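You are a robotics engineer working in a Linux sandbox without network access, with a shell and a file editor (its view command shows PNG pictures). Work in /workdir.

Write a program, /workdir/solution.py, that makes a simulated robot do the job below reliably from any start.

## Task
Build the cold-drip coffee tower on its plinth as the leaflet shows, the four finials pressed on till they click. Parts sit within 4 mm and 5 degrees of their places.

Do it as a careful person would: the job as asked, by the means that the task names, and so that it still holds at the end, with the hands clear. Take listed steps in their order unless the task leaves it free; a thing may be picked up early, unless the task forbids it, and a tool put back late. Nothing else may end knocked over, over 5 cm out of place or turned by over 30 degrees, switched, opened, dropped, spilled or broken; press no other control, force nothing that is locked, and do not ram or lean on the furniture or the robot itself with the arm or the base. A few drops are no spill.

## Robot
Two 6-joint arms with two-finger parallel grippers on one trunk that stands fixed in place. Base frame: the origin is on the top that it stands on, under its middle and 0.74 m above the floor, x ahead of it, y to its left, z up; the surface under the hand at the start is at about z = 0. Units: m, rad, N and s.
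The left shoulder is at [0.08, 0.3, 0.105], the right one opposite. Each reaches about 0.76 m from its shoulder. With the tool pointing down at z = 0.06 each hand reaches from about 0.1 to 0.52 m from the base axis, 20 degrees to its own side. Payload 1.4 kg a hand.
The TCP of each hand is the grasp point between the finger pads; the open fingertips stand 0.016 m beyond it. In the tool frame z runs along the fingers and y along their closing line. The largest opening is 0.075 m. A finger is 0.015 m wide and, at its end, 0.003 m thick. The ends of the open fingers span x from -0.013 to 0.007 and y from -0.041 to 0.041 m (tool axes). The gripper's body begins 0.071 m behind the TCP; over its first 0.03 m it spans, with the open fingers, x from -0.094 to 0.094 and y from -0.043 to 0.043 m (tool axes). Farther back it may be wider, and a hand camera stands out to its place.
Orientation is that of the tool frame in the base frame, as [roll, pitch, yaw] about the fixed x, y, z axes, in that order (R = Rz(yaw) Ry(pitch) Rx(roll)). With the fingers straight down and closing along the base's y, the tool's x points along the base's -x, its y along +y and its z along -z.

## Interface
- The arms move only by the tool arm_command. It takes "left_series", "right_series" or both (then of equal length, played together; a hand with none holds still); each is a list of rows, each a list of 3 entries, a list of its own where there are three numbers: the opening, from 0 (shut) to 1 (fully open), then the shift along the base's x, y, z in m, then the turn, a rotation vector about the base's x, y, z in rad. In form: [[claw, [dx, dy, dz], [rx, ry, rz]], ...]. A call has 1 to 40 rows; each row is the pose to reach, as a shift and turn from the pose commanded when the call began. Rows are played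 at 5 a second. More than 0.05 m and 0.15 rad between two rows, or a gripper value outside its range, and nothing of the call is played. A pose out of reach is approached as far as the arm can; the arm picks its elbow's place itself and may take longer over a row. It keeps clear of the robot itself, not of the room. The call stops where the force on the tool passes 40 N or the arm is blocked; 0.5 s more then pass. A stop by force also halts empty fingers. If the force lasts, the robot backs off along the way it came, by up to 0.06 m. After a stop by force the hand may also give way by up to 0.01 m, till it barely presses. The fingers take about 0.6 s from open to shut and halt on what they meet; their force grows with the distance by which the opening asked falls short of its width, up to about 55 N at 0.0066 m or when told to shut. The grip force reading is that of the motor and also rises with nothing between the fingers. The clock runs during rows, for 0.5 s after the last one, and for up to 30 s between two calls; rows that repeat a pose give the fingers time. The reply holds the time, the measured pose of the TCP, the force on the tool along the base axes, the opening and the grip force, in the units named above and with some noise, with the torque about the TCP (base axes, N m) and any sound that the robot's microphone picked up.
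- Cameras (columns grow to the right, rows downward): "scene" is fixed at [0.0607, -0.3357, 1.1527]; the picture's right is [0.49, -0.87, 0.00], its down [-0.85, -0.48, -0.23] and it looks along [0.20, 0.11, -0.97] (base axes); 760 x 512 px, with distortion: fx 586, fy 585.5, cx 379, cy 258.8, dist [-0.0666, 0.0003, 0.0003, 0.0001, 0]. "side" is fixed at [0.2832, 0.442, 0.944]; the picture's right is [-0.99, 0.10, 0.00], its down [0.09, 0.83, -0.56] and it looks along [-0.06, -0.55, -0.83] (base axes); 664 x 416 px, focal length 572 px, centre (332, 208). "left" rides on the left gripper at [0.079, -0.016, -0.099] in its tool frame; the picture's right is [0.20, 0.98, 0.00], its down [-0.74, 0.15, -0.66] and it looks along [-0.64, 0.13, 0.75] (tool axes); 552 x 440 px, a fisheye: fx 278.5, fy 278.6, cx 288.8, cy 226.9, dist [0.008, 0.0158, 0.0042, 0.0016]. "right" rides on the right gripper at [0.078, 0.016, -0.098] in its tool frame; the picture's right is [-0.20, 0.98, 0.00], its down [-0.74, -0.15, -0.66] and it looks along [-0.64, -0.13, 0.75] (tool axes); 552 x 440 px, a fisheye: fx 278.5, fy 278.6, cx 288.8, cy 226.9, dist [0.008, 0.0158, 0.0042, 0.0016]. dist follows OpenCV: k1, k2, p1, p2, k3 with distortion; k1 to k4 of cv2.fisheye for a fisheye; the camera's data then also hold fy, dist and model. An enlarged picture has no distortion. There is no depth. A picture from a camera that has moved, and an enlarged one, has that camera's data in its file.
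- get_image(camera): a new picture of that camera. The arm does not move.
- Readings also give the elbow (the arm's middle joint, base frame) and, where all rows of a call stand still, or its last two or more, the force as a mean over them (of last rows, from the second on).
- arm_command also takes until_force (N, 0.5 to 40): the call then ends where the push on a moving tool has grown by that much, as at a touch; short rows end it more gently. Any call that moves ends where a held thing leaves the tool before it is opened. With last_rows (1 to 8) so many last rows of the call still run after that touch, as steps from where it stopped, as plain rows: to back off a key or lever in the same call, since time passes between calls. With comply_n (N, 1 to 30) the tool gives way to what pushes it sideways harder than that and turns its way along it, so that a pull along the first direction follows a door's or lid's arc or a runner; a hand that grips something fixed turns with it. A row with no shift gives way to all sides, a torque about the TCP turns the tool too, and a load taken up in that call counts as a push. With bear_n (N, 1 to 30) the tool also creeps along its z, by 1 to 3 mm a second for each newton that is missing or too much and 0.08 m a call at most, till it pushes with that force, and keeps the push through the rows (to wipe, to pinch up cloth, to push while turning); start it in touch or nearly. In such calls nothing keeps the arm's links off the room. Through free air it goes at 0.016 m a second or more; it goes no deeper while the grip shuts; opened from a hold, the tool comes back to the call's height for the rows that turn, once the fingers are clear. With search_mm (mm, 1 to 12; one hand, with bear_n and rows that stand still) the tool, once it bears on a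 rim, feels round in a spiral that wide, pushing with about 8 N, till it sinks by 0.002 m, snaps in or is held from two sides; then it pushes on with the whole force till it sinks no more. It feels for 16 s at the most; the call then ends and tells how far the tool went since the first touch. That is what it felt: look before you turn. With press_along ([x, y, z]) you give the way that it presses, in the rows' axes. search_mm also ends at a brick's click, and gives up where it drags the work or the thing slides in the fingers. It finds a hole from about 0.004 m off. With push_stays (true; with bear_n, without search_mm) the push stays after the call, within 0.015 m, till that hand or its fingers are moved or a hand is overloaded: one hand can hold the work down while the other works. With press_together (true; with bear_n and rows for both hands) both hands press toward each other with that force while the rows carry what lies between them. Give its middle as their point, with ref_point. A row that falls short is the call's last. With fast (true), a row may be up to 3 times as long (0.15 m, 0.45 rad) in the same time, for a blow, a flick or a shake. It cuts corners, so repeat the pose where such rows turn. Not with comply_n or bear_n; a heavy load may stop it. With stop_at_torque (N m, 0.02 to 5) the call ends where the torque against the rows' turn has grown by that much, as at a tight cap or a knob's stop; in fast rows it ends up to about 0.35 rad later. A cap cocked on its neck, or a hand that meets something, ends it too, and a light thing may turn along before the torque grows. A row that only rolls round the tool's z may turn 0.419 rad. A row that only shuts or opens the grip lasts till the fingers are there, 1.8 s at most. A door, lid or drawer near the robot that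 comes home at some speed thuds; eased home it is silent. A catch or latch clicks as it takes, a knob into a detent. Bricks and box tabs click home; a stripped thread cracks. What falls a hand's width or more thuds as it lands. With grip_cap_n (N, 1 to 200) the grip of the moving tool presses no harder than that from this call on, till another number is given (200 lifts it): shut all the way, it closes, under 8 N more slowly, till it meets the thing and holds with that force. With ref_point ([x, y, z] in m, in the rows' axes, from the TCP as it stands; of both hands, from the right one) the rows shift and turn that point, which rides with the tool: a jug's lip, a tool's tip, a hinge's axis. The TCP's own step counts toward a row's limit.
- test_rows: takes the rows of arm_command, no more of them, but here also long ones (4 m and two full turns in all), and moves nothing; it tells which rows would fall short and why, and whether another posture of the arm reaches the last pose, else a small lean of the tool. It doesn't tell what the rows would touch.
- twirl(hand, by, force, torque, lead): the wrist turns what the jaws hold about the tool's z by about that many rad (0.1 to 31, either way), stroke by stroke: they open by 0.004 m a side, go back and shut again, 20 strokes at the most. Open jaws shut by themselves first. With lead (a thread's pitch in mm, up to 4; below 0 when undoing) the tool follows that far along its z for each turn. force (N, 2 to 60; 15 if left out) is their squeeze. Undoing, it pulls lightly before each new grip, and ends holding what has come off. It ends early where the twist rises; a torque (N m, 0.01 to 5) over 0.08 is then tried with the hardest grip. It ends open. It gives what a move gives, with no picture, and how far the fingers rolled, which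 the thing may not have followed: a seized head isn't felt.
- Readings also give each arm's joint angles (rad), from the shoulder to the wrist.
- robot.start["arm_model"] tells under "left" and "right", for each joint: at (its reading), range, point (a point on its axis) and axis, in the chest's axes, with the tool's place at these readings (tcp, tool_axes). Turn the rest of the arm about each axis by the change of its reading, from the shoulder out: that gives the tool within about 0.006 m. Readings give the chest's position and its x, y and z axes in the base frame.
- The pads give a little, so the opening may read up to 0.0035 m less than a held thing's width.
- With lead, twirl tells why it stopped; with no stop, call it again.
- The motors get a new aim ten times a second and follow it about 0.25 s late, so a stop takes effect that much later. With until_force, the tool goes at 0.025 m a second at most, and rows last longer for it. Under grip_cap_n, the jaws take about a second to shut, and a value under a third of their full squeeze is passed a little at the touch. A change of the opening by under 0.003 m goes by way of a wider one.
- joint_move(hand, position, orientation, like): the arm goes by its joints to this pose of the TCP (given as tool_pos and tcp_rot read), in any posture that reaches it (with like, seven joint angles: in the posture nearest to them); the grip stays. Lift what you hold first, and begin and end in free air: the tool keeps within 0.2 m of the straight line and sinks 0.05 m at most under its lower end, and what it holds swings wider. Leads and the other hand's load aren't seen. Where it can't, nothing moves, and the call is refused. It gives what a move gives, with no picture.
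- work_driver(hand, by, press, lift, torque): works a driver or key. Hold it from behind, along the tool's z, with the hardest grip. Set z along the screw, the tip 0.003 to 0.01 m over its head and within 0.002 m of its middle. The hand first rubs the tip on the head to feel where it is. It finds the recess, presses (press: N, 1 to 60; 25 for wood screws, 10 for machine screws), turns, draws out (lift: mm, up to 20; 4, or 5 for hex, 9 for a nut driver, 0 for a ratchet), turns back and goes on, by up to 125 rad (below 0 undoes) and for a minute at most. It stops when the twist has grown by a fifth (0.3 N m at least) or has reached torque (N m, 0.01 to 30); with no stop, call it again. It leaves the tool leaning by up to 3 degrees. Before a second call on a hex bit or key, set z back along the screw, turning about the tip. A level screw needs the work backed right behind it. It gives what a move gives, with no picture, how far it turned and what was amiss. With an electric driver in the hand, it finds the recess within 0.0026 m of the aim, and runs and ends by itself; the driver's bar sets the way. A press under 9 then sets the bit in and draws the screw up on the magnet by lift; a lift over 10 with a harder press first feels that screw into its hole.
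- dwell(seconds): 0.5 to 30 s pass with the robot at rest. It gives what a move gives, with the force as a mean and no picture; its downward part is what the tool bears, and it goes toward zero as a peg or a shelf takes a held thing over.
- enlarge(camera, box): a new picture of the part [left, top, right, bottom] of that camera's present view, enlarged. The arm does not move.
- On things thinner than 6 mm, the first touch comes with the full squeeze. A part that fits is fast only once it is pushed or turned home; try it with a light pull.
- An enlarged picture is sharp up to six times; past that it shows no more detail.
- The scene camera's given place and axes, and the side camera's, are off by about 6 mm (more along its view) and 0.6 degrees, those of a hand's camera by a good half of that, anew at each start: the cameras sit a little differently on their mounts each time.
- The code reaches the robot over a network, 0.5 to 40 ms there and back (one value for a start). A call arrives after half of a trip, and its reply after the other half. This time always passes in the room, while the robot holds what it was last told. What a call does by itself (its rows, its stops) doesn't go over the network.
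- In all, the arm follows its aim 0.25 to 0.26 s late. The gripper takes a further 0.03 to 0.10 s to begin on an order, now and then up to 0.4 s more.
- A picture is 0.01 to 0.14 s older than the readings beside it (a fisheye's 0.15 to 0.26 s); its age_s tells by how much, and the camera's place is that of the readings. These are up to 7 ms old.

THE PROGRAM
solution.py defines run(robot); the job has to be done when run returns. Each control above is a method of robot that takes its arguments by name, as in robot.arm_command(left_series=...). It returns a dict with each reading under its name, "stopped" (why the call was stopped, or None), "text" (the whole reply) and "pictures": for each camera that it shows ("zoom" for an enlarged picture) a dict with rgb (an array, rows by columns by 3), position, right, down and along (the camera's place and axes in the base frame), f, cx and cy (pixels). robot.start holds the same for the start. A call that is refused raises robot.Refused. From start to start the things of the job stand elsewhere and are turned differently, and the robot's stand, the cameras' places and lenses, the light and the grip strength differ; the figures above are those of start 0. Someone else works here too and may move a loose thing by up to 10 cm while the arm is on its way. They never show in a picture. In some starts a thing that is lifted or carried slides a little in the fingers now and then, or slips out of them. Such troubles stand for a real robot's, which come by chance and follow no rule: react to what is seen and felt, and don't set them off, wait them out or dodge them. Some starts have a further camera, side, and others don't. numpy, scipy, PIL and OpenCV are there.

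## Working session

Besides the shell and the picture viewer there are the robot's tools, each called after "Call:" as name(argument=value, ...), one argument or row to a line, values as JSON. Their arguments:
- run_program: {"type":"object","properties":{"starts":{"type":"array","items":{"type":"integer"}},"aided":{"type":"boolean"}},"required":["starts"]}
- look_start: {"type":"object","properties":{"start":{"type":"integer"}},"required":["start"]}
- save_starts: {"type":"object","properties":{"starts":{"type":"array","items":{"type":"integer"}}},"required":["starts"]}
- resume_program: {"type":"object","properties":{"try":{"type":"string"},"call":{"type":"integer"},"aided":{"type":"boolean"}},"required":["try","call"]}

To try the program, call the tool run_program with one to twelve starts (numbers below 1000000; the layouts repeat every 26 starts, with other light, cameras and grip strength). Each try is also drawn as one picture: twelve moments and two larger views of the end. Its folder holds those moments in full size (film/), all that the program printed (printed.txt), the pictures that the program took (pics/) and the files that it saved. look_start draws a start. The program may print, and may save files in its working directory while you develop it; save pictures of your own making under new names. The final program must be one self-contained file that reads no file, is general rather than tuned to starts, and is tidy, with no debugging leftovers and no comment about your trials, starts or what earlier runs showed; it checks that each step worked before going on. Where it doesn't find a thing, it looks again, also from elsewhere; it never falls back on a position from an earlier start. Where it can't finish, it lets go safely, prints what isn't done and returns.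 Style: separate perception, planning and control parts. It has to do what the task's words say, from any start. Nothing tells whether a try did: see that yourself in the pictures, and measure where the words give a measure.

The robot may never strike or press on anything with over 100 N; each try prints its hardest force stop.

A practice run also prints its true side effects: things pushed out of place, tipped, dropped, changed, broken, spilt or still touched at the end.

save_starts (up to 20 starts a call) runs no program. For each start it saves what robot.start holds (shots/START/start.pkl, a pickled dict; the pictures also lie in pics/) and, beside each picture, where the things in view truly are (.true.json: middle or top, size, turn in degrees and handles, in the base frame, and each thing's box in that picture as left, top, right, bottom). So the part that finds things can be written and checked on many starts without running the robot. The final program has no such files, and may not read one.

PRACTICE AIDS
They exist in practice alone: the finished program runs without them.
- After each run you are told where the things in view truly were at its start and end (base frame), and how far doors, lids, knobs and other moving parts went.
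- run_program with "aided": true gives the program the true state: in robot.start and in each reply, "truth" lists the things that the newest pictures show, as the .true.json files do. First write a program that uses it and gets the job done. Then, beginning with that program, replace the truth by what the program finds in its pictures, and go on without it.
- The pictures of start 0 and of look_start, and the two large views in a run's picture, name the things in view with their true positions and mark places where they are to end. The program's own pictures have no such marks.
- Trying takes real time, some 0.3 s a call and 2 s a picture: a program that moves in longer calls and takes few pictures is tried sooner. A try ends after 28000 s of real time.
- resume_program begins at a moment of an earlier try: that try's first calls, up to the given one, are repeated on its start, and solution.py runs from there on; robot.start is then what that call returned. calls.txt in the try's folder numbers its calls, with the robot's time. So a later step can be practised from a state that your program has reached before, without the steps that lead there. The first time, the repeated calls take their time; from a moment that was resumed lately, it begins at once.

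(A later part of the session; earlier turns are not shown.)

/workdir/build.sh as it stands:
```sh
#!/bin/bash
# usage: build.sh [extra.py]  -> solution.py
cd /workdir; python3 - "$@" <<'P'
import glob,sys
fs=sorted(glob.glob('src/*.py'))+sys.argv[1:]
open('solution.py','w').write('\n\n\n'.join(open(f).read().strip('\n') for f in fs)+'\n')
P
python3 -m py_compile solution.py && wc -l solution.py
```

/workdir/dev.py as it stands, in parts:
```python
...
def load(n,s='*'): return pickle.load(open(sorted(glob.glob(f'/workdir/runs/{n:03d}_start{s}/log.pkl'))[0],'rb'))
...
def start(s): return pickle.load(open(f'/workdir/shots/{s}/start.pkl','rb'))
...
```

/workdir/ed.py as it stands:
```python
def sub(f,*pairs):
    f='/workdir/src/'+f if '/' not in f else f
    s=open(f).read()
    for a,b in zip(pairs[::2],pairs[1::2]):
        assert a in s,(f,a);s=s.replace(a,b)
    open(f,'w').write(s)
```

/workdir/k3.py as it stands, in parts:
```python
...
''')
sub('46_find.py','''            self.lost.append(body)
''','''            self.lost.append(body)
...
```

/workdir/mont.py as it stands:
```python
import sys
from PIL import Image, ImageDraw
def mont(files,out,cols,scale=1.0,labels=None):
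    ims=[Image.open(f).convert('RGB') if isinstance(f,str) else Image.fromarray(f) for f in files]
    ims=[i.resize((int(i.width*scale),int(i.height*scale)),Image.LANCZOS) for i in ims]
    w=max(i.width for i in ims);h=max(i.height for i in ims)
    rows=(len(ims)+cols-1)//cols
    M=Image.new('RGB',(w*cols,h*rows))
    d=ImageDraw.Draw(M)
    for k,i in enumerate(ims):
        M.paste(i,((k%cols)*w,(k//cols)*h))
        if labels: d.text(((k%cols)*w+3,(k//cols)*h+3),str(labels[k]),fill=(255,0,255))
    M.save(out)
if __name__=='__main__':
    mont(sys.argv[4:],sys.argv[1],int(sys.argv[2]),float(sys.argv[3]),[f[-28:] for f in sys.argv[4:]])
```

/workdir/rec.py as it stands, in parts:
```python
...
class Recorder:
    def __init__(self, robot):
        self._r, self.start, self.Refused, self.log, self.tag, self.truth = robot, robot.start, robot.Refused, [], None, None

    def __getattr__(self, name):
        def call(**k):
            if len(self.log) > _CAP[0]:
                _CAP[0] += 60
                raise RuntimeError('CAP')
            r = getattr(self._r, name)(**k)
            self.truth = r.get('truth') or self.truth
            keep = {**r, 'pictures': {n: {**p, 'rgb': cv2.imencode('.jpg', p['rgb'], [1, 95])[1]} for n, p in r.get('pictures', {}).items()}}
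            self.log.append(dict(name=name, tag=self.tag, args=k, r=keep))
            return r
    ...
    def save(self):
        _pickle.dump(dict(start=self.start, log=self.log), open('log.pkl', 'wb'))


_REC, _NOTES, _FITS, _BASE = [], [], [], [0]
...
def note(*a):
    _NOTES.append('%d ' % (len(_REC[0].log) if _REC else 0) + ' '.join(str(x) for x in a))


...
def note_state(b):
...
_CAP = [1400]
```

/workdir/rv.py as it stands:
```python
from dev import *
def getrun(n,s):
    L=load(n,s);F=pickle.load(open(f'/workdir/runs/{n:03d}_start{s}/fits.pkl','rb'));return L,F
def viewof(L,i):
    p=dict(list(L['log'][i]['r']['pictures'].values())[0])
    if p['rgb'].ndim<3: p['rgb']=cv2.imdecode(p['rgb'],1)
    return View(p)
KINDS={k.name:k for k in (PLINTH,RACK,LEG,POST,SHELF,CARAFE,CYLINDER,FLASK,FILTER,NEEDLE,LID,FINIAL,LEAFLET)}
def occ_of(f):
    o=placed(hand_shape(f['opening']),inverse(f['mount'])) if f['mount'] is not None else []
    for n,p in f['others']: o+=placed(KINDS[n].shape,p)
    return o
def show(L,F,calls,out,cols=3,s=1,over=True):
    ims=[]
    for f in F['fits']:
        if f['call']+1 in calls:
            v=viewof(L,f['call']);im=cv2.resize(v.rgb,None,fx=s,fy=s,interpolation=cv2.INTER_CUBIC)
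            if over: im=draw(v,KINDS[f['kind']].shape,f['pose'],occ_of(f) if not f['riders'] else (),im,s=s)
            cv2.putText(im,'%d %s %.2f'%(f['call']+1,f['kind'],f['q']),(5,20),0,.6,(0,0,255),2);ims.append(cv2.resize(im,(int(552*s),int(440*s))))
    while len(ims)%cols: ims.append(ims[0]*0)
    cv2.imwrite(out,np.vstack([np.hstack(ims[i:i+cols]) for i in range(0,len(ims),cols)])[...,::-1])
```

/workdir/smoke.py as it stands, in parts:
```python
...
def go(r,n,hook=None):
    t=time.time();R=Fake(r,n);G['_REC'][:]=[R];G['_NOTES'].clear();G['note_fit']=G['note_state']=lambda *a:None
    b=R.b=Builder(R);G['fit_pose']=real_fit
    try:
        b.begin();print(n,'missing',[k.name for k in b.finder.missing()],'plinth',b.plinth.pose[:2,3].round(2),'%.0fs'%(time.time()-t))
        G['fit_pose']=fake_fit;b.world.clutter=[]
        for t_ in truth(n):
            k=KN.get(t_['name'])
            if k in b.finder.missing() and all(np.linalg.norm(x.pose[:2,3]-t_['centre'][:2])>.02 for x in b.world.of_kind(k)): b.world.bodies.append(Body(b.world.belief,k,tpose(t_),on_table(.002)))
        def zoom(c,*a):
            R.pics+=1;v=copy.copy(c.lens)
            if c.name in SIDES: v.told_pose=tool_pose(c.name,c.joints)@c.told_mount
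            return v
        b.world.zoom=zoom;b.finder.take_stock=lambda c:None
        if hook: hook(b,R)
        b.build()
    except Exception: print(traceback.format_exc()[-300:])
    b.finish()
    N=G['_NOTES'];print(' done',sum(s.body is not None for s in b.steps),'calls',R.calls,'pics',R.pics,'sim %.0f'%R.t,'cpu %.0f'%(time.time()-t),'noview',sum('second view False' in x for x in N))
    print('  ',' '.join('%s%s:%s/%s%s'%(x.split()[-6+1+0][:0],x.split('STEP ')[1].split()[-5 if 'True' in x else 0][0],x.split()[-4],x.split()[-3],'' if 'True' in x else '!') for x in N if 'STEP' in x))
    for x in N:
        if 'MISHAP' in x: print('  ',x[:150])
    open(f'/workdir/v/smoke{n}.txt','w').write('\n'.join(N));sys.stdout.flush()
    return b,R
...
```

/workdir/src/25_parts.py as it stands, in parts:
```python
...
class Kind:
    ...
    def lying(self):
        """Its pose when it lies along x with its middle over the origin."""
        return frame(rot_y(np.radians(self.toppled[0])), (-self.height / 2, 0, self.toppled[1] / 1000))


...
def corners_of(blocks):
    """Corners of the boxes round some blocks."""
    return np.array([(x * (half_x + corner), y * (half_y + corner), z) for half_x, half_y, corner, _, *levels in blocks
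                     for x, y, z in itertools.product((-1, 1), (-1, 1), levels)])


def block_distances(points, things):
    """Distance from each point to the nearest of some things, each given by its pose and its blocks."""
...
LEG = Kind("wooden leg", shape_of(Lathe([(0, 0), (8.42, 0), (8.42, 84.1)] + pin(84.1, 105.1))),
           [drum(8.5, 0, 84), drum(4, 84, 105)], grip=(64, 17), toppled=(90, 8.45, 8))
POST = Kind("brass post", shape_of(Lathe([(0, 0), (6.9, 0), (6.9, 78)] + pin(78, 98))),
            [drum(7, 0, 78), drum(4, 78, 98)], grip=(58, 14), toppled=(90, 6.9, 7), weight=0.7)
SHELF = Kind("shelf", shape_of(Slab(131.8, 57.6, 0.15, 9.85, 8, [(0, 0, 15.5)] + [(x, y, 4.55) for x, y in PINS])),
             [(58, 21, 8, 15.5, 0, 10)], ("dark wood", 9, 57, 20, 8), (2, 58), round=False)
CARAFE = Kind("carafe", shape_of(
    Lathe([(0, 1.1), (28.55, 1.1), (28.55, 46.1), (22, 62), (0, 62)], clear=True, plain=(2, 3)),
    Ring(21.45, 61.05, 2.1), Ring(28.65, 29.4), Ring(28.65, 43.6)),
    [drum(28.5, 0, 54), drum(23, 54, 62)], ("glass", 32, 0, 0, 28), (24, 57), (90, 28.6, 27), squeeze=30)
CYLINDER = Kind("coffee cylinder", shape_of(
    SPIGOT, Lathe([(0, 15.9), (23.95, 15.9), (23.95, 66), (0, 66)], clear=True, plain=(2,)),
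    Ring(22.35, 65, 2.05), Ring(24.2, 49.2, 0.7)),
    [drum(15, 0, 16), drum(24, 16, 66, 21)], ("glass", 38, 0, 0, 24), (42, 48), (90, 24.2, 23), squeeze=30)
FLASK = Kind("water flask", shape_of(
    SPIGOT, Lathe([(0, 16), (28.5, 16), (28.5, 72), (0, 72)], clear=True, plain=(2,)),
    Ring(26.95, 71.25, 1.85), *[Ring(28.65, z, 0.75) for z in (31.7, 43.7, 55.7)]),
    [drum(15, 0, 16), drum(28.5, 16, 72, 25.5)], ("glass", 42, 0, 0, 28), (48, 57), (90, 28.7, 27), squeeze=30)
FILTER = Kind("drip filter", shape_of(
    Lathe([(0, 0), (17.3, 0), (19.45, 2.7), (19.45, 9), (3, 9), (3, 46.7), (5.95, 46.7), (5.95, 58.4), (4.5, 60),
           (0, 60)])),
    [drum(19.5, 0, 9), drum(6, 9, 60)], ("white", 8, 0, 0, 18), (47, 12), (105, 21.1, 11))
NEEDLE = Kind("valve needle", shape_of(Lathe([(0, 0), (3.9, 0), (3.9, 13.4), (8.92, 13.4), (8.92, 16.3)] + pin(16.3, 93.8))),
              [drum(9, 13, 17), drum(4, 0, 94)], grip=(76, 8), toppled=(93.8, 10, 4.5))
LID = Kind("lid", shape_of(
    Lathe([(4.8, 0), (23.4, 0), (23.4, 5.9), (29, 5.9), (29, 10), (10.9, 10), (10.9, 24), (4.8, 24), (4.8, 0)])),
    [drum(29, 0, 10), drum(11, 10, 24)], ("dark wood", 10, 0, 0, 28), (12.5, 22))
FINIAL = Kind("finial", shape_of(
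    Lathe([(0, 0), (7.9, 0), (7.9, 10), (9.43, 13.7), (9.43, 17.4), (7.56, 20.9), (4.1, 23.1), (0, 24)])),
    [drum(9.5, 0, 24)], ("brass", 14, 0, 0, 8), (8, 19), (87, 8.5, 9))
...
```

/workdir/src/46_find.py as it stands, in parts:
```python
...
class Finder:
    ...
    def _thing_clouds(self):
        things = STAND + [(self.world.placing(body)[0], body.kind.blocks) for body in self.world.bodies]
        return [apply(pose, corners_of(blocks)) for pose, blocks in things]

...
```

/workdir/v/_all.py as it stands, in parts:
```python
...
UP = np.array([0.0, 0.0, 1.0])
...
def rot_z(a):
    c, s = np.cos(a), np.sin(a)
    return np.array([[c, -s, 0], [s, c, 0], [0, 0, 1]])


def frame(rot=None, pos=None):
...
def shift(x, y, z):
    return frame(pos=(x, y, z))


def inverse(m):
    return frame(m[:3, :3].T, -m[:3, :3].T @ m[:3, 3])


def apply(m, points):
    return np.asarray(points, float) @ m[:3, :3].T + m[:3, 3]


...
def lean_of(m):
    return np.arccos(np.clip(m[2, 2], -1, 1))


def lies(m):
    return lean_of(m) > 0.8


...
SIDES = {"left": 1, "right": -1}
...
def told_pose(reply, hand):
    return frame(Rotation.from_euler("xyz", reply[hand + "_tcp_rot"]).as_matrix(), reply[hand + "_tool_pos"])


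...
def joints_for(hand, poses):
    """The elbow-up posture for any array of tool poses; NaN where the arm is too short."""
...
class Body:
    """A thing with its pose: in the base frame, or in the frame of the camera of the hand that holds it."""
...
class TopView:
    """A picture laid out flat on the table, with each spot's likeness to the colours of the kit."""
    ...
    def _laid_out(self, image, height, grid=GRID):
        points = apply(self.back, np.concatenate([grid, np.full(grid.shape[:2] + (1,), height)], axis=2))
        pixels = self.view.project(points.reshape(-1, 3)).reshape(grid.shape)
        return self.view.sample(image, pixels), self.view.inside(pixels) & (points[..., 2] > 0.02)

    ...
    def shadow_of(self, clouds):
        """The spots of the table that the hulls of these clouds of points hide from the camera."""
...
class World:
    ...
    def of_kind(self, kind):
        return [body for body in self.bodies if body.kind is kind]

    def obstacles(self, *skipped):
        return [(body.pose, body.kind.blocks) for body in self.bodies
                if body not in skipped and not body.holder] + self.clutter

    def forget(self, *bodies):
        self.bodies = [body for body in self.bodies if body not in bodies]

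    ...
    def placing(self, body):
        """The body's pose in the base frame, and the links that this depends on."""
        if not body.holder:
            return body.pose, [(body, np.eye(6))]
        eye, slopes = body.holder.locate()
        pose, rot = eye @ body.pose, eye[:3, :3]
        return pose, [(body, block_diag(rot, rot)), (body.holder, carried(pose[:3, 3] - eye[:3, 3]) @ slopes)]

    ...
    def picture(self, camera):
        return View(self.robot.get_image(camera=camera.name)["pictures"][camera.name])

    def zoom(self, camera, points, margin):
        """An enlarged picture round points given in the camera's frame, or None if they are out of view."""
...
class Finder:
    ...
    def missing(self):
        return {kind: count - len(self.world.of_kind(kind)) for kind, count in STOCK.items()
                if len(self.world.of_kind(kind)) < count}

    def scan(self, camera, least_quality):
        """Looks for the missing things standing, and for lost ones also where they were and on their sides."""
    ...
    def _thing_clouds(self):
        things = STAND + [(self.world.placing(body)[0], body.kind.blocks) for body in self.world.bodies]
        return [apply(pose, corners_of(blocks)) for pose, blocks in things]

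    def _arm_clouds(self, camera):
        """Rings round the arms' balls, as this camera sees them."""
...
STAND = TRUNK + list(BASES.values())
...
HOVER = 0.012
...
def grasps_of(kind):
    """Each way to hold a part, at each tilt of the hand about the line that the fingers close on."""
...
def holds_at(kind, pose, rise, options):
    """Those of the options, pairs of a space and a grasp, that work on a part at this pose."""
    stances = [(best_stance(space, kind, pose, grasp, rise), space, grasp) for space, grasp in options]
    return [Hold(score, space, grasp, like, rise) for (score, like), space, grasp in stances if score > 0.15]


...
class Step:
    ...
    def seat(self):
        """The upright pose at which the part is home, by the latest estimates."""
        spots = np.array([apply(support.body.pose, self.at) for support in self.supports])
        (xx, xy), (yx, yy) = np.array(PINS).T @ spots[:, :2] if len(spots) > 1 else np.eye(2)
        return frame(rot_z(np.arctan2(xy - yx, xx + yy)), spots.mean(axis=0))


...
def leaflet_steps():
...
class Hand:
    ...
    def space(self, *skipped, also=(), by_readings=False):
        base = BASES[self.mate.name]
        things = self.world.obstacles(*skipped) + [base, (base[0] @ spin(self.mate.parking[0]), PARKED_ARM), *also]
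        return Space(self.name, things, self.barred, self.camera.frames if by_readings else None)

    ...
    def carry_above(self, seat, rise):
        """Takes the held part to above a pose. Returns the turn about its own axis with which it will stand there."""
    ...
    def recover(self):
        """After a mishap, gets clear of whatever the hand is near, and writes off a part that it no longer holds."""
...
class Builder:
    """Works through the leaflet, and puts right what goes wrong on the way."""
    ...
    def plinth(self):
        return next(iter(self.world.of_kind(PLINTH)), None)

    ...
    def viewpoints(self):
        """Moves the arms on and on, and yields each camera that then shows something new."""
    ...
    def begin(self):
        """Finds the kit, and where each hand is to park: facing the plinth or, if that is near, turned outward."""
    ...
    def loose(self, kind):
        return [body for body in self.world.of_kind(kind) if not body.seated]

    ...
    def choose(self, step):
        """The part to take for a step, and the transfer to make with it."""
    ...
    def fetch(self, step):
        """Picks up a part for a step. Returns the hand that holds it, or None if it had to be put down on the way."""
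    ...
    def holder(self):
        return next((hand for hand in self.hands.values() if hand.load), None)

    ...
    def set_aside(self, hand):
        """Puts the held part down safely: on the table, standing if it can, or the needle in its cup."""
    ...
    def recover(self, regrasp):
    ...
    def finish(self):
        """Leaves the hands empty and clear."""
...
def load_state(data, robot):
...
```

```bash
cd /workdir && cat > k6.py <<'E'
from dev import *
class R: pass
rng=np.random.default_rng(int(sys.argv[1]))
for s in map(int,sys.argv[2:]):
  for n in (1,3,7,8,10,15,18,19):
    b=load_state(open(glob.glob(f'runs/016_start{s}/state_{n:02d}_*')[0],'rb').read(),R())
    st=b.steps[n];st.rise=leaflet_steps()[n].rise;loose=b.loose(st.kind);body=loose[0];b.world.forget(*loose[1:]);body.peg=None;b.choose_clearing=lambda:None
    for h in b.hands.values(): h.barred=[]
    p0=body.pose[:2,3].copy();out=[];t=time.time()
    while len(out)<4:
        p=p0+(b.plinth.pose[:2,3]-p0)*rng.uniform(0,.8)+rng.normal(size=2)*.05
        pose=frame(rot_z(rng.uniform(0,7)),[*p,0])@st.kind.lying()
        if block_distances(apply(pose,np.outer(np.linspace(0,1,6),st.kind.height*UP)),b.world.obstacles(body)+STAND).min()<st.kind.radius: continue
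        body.pose=pose
        try:
            _,tr=b.choose(st);out.append('%s%.2f/%d%s'%(tr.source.space.hand[0],tr.score,round(np.degrees(np.arctan2(tr.source.grasp.pose[0,2],-tr.source.grasp.pose[2,2]))),'' if tr.direct else 'L' if lies(tr.target.pose) else 'U'))
        except Stuck:
            sp=[h.space(body) for h in b.hands.values()];f=holds_at(st.kind,pose,.024,itertools.product(sp,grasps_of(st.kind)))
            out.append('NONE%d(%.2f,%.2f)'%(len(f),*p))
    print(s,st.kind.name[-6:],*out,'%.0fs'%(time.time()-t),flush=True)
E
(python3 k6.py 1 53 64 > v/k6a.txt 2>&1 &) ; python3 k6.py 2 66 55; sleep 20; cat v/k6a.txt
```

```text
66 carafe r0.19/120L r0.27/90L r0.28/-65L r0.26/-90L 26s
66 en leg NONE0(0.37,-0.16) r0.43/75 r0.53/-65 r0.22/75 0s
66 linder r0.28/-65L r0.28/105L r0.70/65 r0.69/65 9s
66 filter r0.09/-90L r0.08/105L r0.08/90L NONE0(0.37,-0.36) 11s
66 s post r0.62/75 l0.13/90L r0.56/75 r0.59/75 4s
66 finial r0.23/105L r0.26/90 r0.50/75 r0.44/82 10s
66  flask r0.70/65 r0.27/-65L r0.68/75 r0.29/-65L 8s
66 needle r0.07/105L r0.19/120L r0.60/82 r0.50/90 2s
55 carafe l0.28/75L r0.25/-90L l0.21/-65L NONE0(0.12,0.05) 42s
55 en leg NONE0(0.16,0.30) l0.08/-65U l0.38/75 l0.38/65 7s
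55 linder l0.71/75 l0.24/90 l0.26/-65L r0.72/75 12s
55 filter NONE0(0.05,-0.09) r0.09/105L r0.09/120L r0.21/82 15s
55 s post l0.56/82 l0.61/75 l0.51/82 l0.17/-90L 6s
55 finial r0.20/-65L r0.35/75 l0.45/82 r0.22/105 25s
55  flask r0.22/-90L r0.58/82 r0.77/75 r0.25/120L 14s
55 needle NONE0(0.16,0.20) l0.64/82 l0.18/-90L l0.61/82 3s
53 carafe r0.27/90L r0.28/-65L r0.28/-65L r0.29/65L 41s
53 en leg l0.22/105L l0.16/-90L NONE0(0.28,0.10) l0.24/105L 18s
53 linder r0.28/105L r0.75/65 r0.37/90 r0.31/-65 9s
53 filter r0.08/-90L r0.18/82 r0.21/82 r0.09/105L 17s
53 s post r0.14/-90L r0.51/75 l0.27/75 l0.43/90 5s
53 finial r0.59/65 r0.58/65 l0.27/90 r0.59/65 1s
53  flask r0.67/56 l0.27/-65L r0.27/105L r0.59/82 17s
53 needle r0.14/82 l0.47/82 l0.30/90 l0.19/-90L 3s
64 carafe r0.21/65L r0.11/82L r0.23/-90L r0.26/56 17s
64 en leg r0.54/-65 r0.58/75 r0.57/-65 r0.16/-65 5s
64 linder r0.23/-65 r0.21/-65 r0.26/-90L r0.63/82 6s
64 filter r0.08/120L r0.08/105L r0.08/120L r0.21/82 7s
64 s post NONE0(0.27,0.02) r0.47/90 NONE0(0.28,-0.24) NONE0(0.29,-0.25) 1s
64 finial r0.23/-65L NONE0(0.32,-0.96) r0.51/75 r0.56/65 8s
64  flask r0.31/90 r0.73/65 r0.59/82 r0.67/75 0s
64 needle r0.45/90 r0.23/-90L NONE0(0.33,-0.31) r0.49/90 1s
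```

```bash
cd /workdir && cat > k7.py <<'E'
from smoke import *
def hook(b,R):
    print([x.pose[:2,3].round(3) for x in b.world.of_kind(FINIAL)])
    f=max(b.world.of_kind(FINIAL),key=lambda x:x.pose[1,3]);f.pose[:2,3]=.128,-.317
    for k,p,y in ((CYLINDER,(.1,-.55),2.),(POST,(.33,-.55),1.)):
        x=b.world.of_kind(k)[0];x.peg=None;x.pose=frame(rot_z(y),[*p,0])@k.lying()
go(9,2,hook)
E
(timeout 500 python3 smoke.py 3 > v/sm3.txt 2>&1 &); timeout 550 python3 k7.py 2>&1 | cut -c1-300; grep "STEP" v/smoke2.txt | cut -c1-110 | grep -v "True $"; cut -c1-300 v/sm3.txt
```

```text
^^
    raise LinAlgError("Eigenvalues did not converge")
numpy.linalg.LinAlgError: Eigenvalues did not converge

 done 0 calls 13 pics 0 sim 56 cpu 36 noview 0
   
^^
    raise LinAlgError("Eigenvalues did not converge")
numpy.linalg.LinAlgError: Eigenvalues did not converge

 done 0 calls 14 pics 0 sim 60 cpu 21 noview 0
   
```

```bash
cd /workdir && python3 - <<'E'
from ed import sub
sub('./smoke.py',"b=R.b=Builder(R);","b=R.b=Builder(R);b.hiding_places=lambda:[];b.world.fixed=b.world.fixed[:1];")
E
(timeout 500 python3 smoke.py 3 > v/sm3.txt 2>&1 &); timeout 550 python3 k7.py 2>&1 | cut -c1-300; grep "STEP" v/smoke2.txt | cut -c1-110 | grep -v "True $"; cut -c1-300 v/sm3.txt
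```

```text
2 missing ['coffee cylinder', 'water flask', 'finial'] plinth [ 0.27 -0.31] 56s
[array([ 0.357, -0.805]), array([ 0.366, -0.256]), array([ 0.243, -0.159])]
 done 21 calls 408 pics 393 sim 932 cpu 166 noview 1
   f:0.24/,! r:1.12/8 r:1.07/24 r:1.04/16 r:1.06/24 r:1.02/24 r:0.64/8 0:(array([0.2513,/0.1293]), 0:65/0.048 r:0.37/24 r:1.02/30 r:1.0/36 r:1.03/30 0:75/0.014 s:(array([/0.375,! r:0.56/36 r:0.71/30 r:0.69/36 r:0.7/30 f:(array([0.195,/0.13! r:0.69/36 r:0.36/36 r:0.88/56 r:0.34/42
24 STEP finial right 0.13 22 0.019 (array([ 0.24 , -0.095]), np.False_) 
128 STEP coffee cylinder right 0.26 90 0.048 (array([0.2513, 0.1293]), np.True_) LYING
148 STEP coffee cylinder left 0.76 65 0.048 True LYING
228 STEP brass post right 0.54 75 0.014 True LYING
245 STEP shelf right 0.07 8 0.053 (array([ 0.375, -0.545]), np.False_) 
323 STEP finial left 0.27 20 0.019 (array([0.195, 0.13 ]), np.False_) 
3 missing ['shelf'] plinth [0.21 0.1 ] 24s
 done 21 calls 357 pics 358 sim 797 cpu 91 noview 7
   l:0.88/30 l:1.16/8 l:0.98/16 l:1.07/16 l:0.99/16 l:0.92/8 r:1.08/24 r:0.37/30 l:0.98/30 l:0.88/36 l:1.03/30 l:0.92/36 l:0.48/30 r:0.71/30 l:0.63/36 l:0.71/30 l:0.65/42 r:0.84/42 l:0.69/56 l:0.62/42
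```

```bash
cd /workdir && python3 - <<'E'
from ed import sub
sub('./rec.py',"""            r = getattr(self._r, name)(**k)
""","""            key = next((x for x in k if x.endswith('_series')), None)
            drop = self.drop and name == 'arm_command' and len(k[key]) >= 8 and k[key][0][0] == 0 and np.linalg.norm(k[key][-1][1]) > .06
            if drop:
                n, w = self.drop
                n, self.drop = min(n, len(k[key]) - 3), None
                k[key] = k[key][:n] + [[min((w + .01) / .075, 1), *row[1:]] for row in k[key][n:n + 3]]
            r = getattr(self._r, name)(**k)
            if drop:
                r['stopped'] = 'injected drop'
""","self.tag, self.truth = robot, robot.start, robot.Refused, [], None, None","self.tag, self.truth, self.drop = robot, robot.start, robot.Refused, [], None, None, None")
E
cat > e8.py <<'E'
def run(robot):
    import traceback, types
    robot = Recorder(robot)
    _REC.append(robot)
    _CAP[0] = 750
    rng = np.random.default_rng(int(robot.start['pictures']['scene']['rgb'].sum()))
    names = {LEG: 'wooden leg', POST: 'brass post', SHELF: 'tower shelf', CARAFE: 'carafe', CYLINDER: 'narrow coffee cylinder', FLASK: 'wide water flask', FILTER: 'drip filter', NEEDLE: 'valve needle', LID: 'flask lid', FINIAL: 'finial'}
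    b, res = Builder(robot), []
    try:
        b.begin()
        note_state(b)
        places = b.hiding_places
        b.hiding_places = lambda: places()[:2]
        b.choose_clearing = lambda: None
        for s in b.steps[1:]:
            s.body = types.SimpleNamespace(pose=s.seat())
        order = [*rng.permutation([2, 9, 19])[:2], *rng.permutation([1, 7, 18])[:1], *rng.permutation([8, 14, 14, 20, 6, 3, 10])[:3]]
        for n in rng.permutation(order):
            step, dropped, t0 = b.steps[n], False, len(robot.log)
            for h in b.hands.values():
                h.barred = []
            for attempt in range(7):
                try:
                    hand = b.holder() or b.fetch(step)
                    if not hand:
                        continue
                    body = hand.load
                    if not dropped:
                        robot.drop = int(rng.integers(4, 16)), hand.grasp.width
                        for x in (others := [x for x in b.loose(step.kind) if x is not body]):
                            x.seated = True
                    hand.carry_above(step.seat(), step.rise + HOVER)
                    note('ERECT', step.kind.name, round(np.degrees(lean_of(b.world.placing(body)[0])), 1), [(t['centre'], t['tilt']) for t in robot.truth if t['name'] == names[step.kind] and t['centre'][2] > .07 + .005 * (n != 1) - .02 * (n == 1)])
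                    res.append(step.kind.name[-6:] + ' ok')
                    b.set_aside(hand)
                    body.seated = True
                    break
                except Mishap as m:
                    note('MISHAP', m)
                    b.recover(attempt > 2 and attempt % 2 == 1)
                    if 'injected' in str(m):
                        dropped = True
                except Stuck as m:
                    note('STUCK', m)
                    res.append(step.kind.name[-6:] + ' ' + str(m)[:12])
                    b.world.picture(b.world.fixed[0])
                    cam = b.world.fixed[0]
                    for t in [t for t in robot.truth if t['name'] == names[step.kind] and t['tilt'] > 20]:
                        note('TRUE', t)
                        b.world.zoom(cam, apply(inverse(cam.pose), [t['centre']]), .07)
                    for x in b.loose(step.kind):
                        x.seated = True
                    while step.kind in b.finder.missing():
                        b.world.bodies.append(Body(b.world.belief, step.kind, shift(-.5, 0, 0), np.eye(6) * 1e-6))
                        b.world.bodies[-1].seated = True
                    break
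            else:
                res.append(step.kind.name[-6:] + ' tries')
            robot.drop = None
            for x in others:
                x.seated = False
    except Exception:
        note(traceback.format_exc())
        res.append('EXC')
    try:
        b.finish()
    except Exception:
        note(traceback.format_exc())
    finally:
        robot.save()
        _pickle.dump(dict(fits=_FITS, foreign=b.finder.foreign, bodies=[(x.kind.name, x.pose) for x in b.world.bodies], errors={h: c.errors for h, c in b.world.hands.items()}), open('fits.pkl', 'wb'))
        open('notes.txt', 'w').write('\n'.join(_NOTES) + '\n')
        print(len(robot.log), res)
E
python3 - <<'E'
from ed import sub
sub('./e8.py',"""                    b.recover(attempt > 2""","""                    b.recover(attempt > 2""","""                    if 'injected' in str(m):
                        dropped = True
""","""                    if 'injected' in str(m):
                        dropped = True
                        b.recover(False)
                        with suppress(Mishap):
                            next(b.viewpoints())
                        note_state(b) if False else None
                        b.world.picture(b.world.fixed[0])
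                        note('FELL', step.kind.name, [(t['centre'], t['tilt'], t['yaw']) for t in robot.truth if t['name'] == names[step.kind] and (t['tilt'] > 5 or n not in (2, 3, 9, 10))])
""","                        b.recover(False)\n","","                        note_state(b) if False else None\n","","    b, res = Builder(robot), []","    b, res, others = Builder(robot), [], []")
E
./build.sh rec.py e8.py; cat > k8.py <<'E'
from dev import *
class R: pass
L=load(16,69);b=load_state(open(sorted(glob.glob('runs/016_start69/state_*'))[-1],'rb').read(),R())
from rv import viewof
i=max(j for j,l in enumerate(L['log']) if l['name']=='get_image' and l['args']['camera']=='scene');v=viewof(L,i)
r=[l['r'] for l in L['log'][:i] if 'left_tool_pos' in l['r']][-1]
for h in SIDES: b.world.hands[h].joints=joints_for(h,told_pose(r,h))
f=b.finder;f.foreign=f.covered;f.lost=[];c=b.world.fixed[0];x=b.world.of_kind(CYLINDER)[0];x.holder=c;b.world.forget(x);f.lost=[x]
b.world.picture=lambda c:v;b.world.zoom=lambda *a:v
t=time.time();f.scan(c,.72);print(time.time()-t,_NOTES,len(b.world.clutter))
top=TopView(v,c.pose);k=top.shadow_of(f._arm_clouds(c)+f._thing_clouds())|f.foreign
im=top._laid_out(v.rgb,0)[0].copy();im[k]=im[k]//2+np.uint8([100,0,0]);cv2.imwrite('v/a.png',cv2.resize(im[::-1,::-1,::-1],None,fx=1.6,fy=1.6))
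E
python3 k8.py 2>&1 | cut -c1-700
```

```text
2479 solution.py
Traceback (most recent call last):
  File "/workdir/k8.py", line 10, in <module>
    t=time.time();f.scan(c,.72);print(time.time()-t,_NOTES,len(b.world.clutter))
                                                    ^^^^^^
NameError: name '_NOTES' is not defined
```

```bash
cd /workdir && sed -i 's/_NOTES/sys.modules["dev"]._NOTES/' k8.py && python3 k8.py 2>&1 | cut -c1-700
```

```text
3.419795036315918 ["0   lying? scene [-0.027 -0.521] ('coffee cylinder', 0.66, 589)"] 52
```

View /workdir/v/a.png

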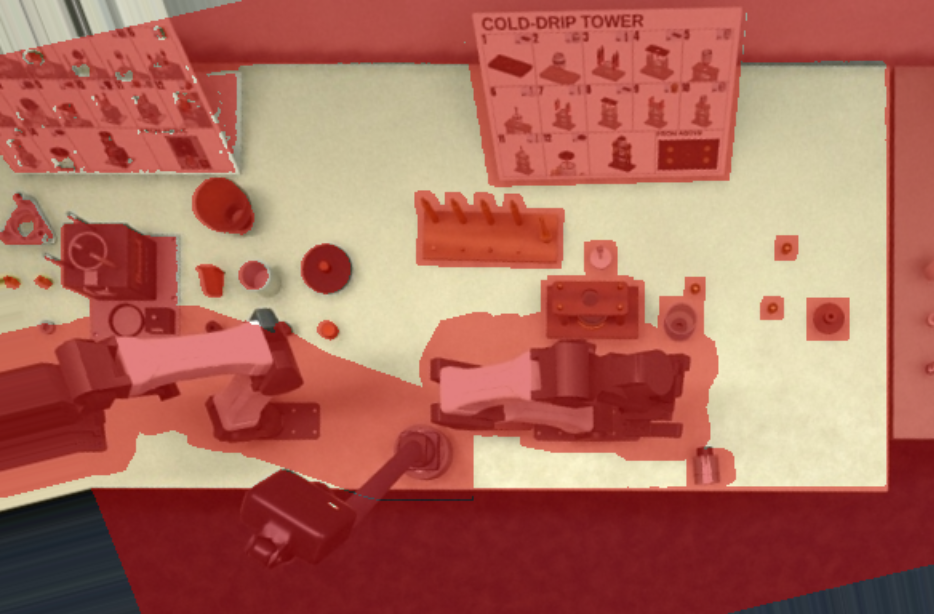

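```bash
cd /workdir && python3 - <<'E'
from ed import sub
sub('46_find.py',"return [apply(pose, corners_of(blocks)) for pose, blocks in things]","return [apply(pose, corners_of([block])) for pose, blocks in things for block in blocks]")
E
./build.sh rec.py e8.py
```

```text
2479 solution.py
```

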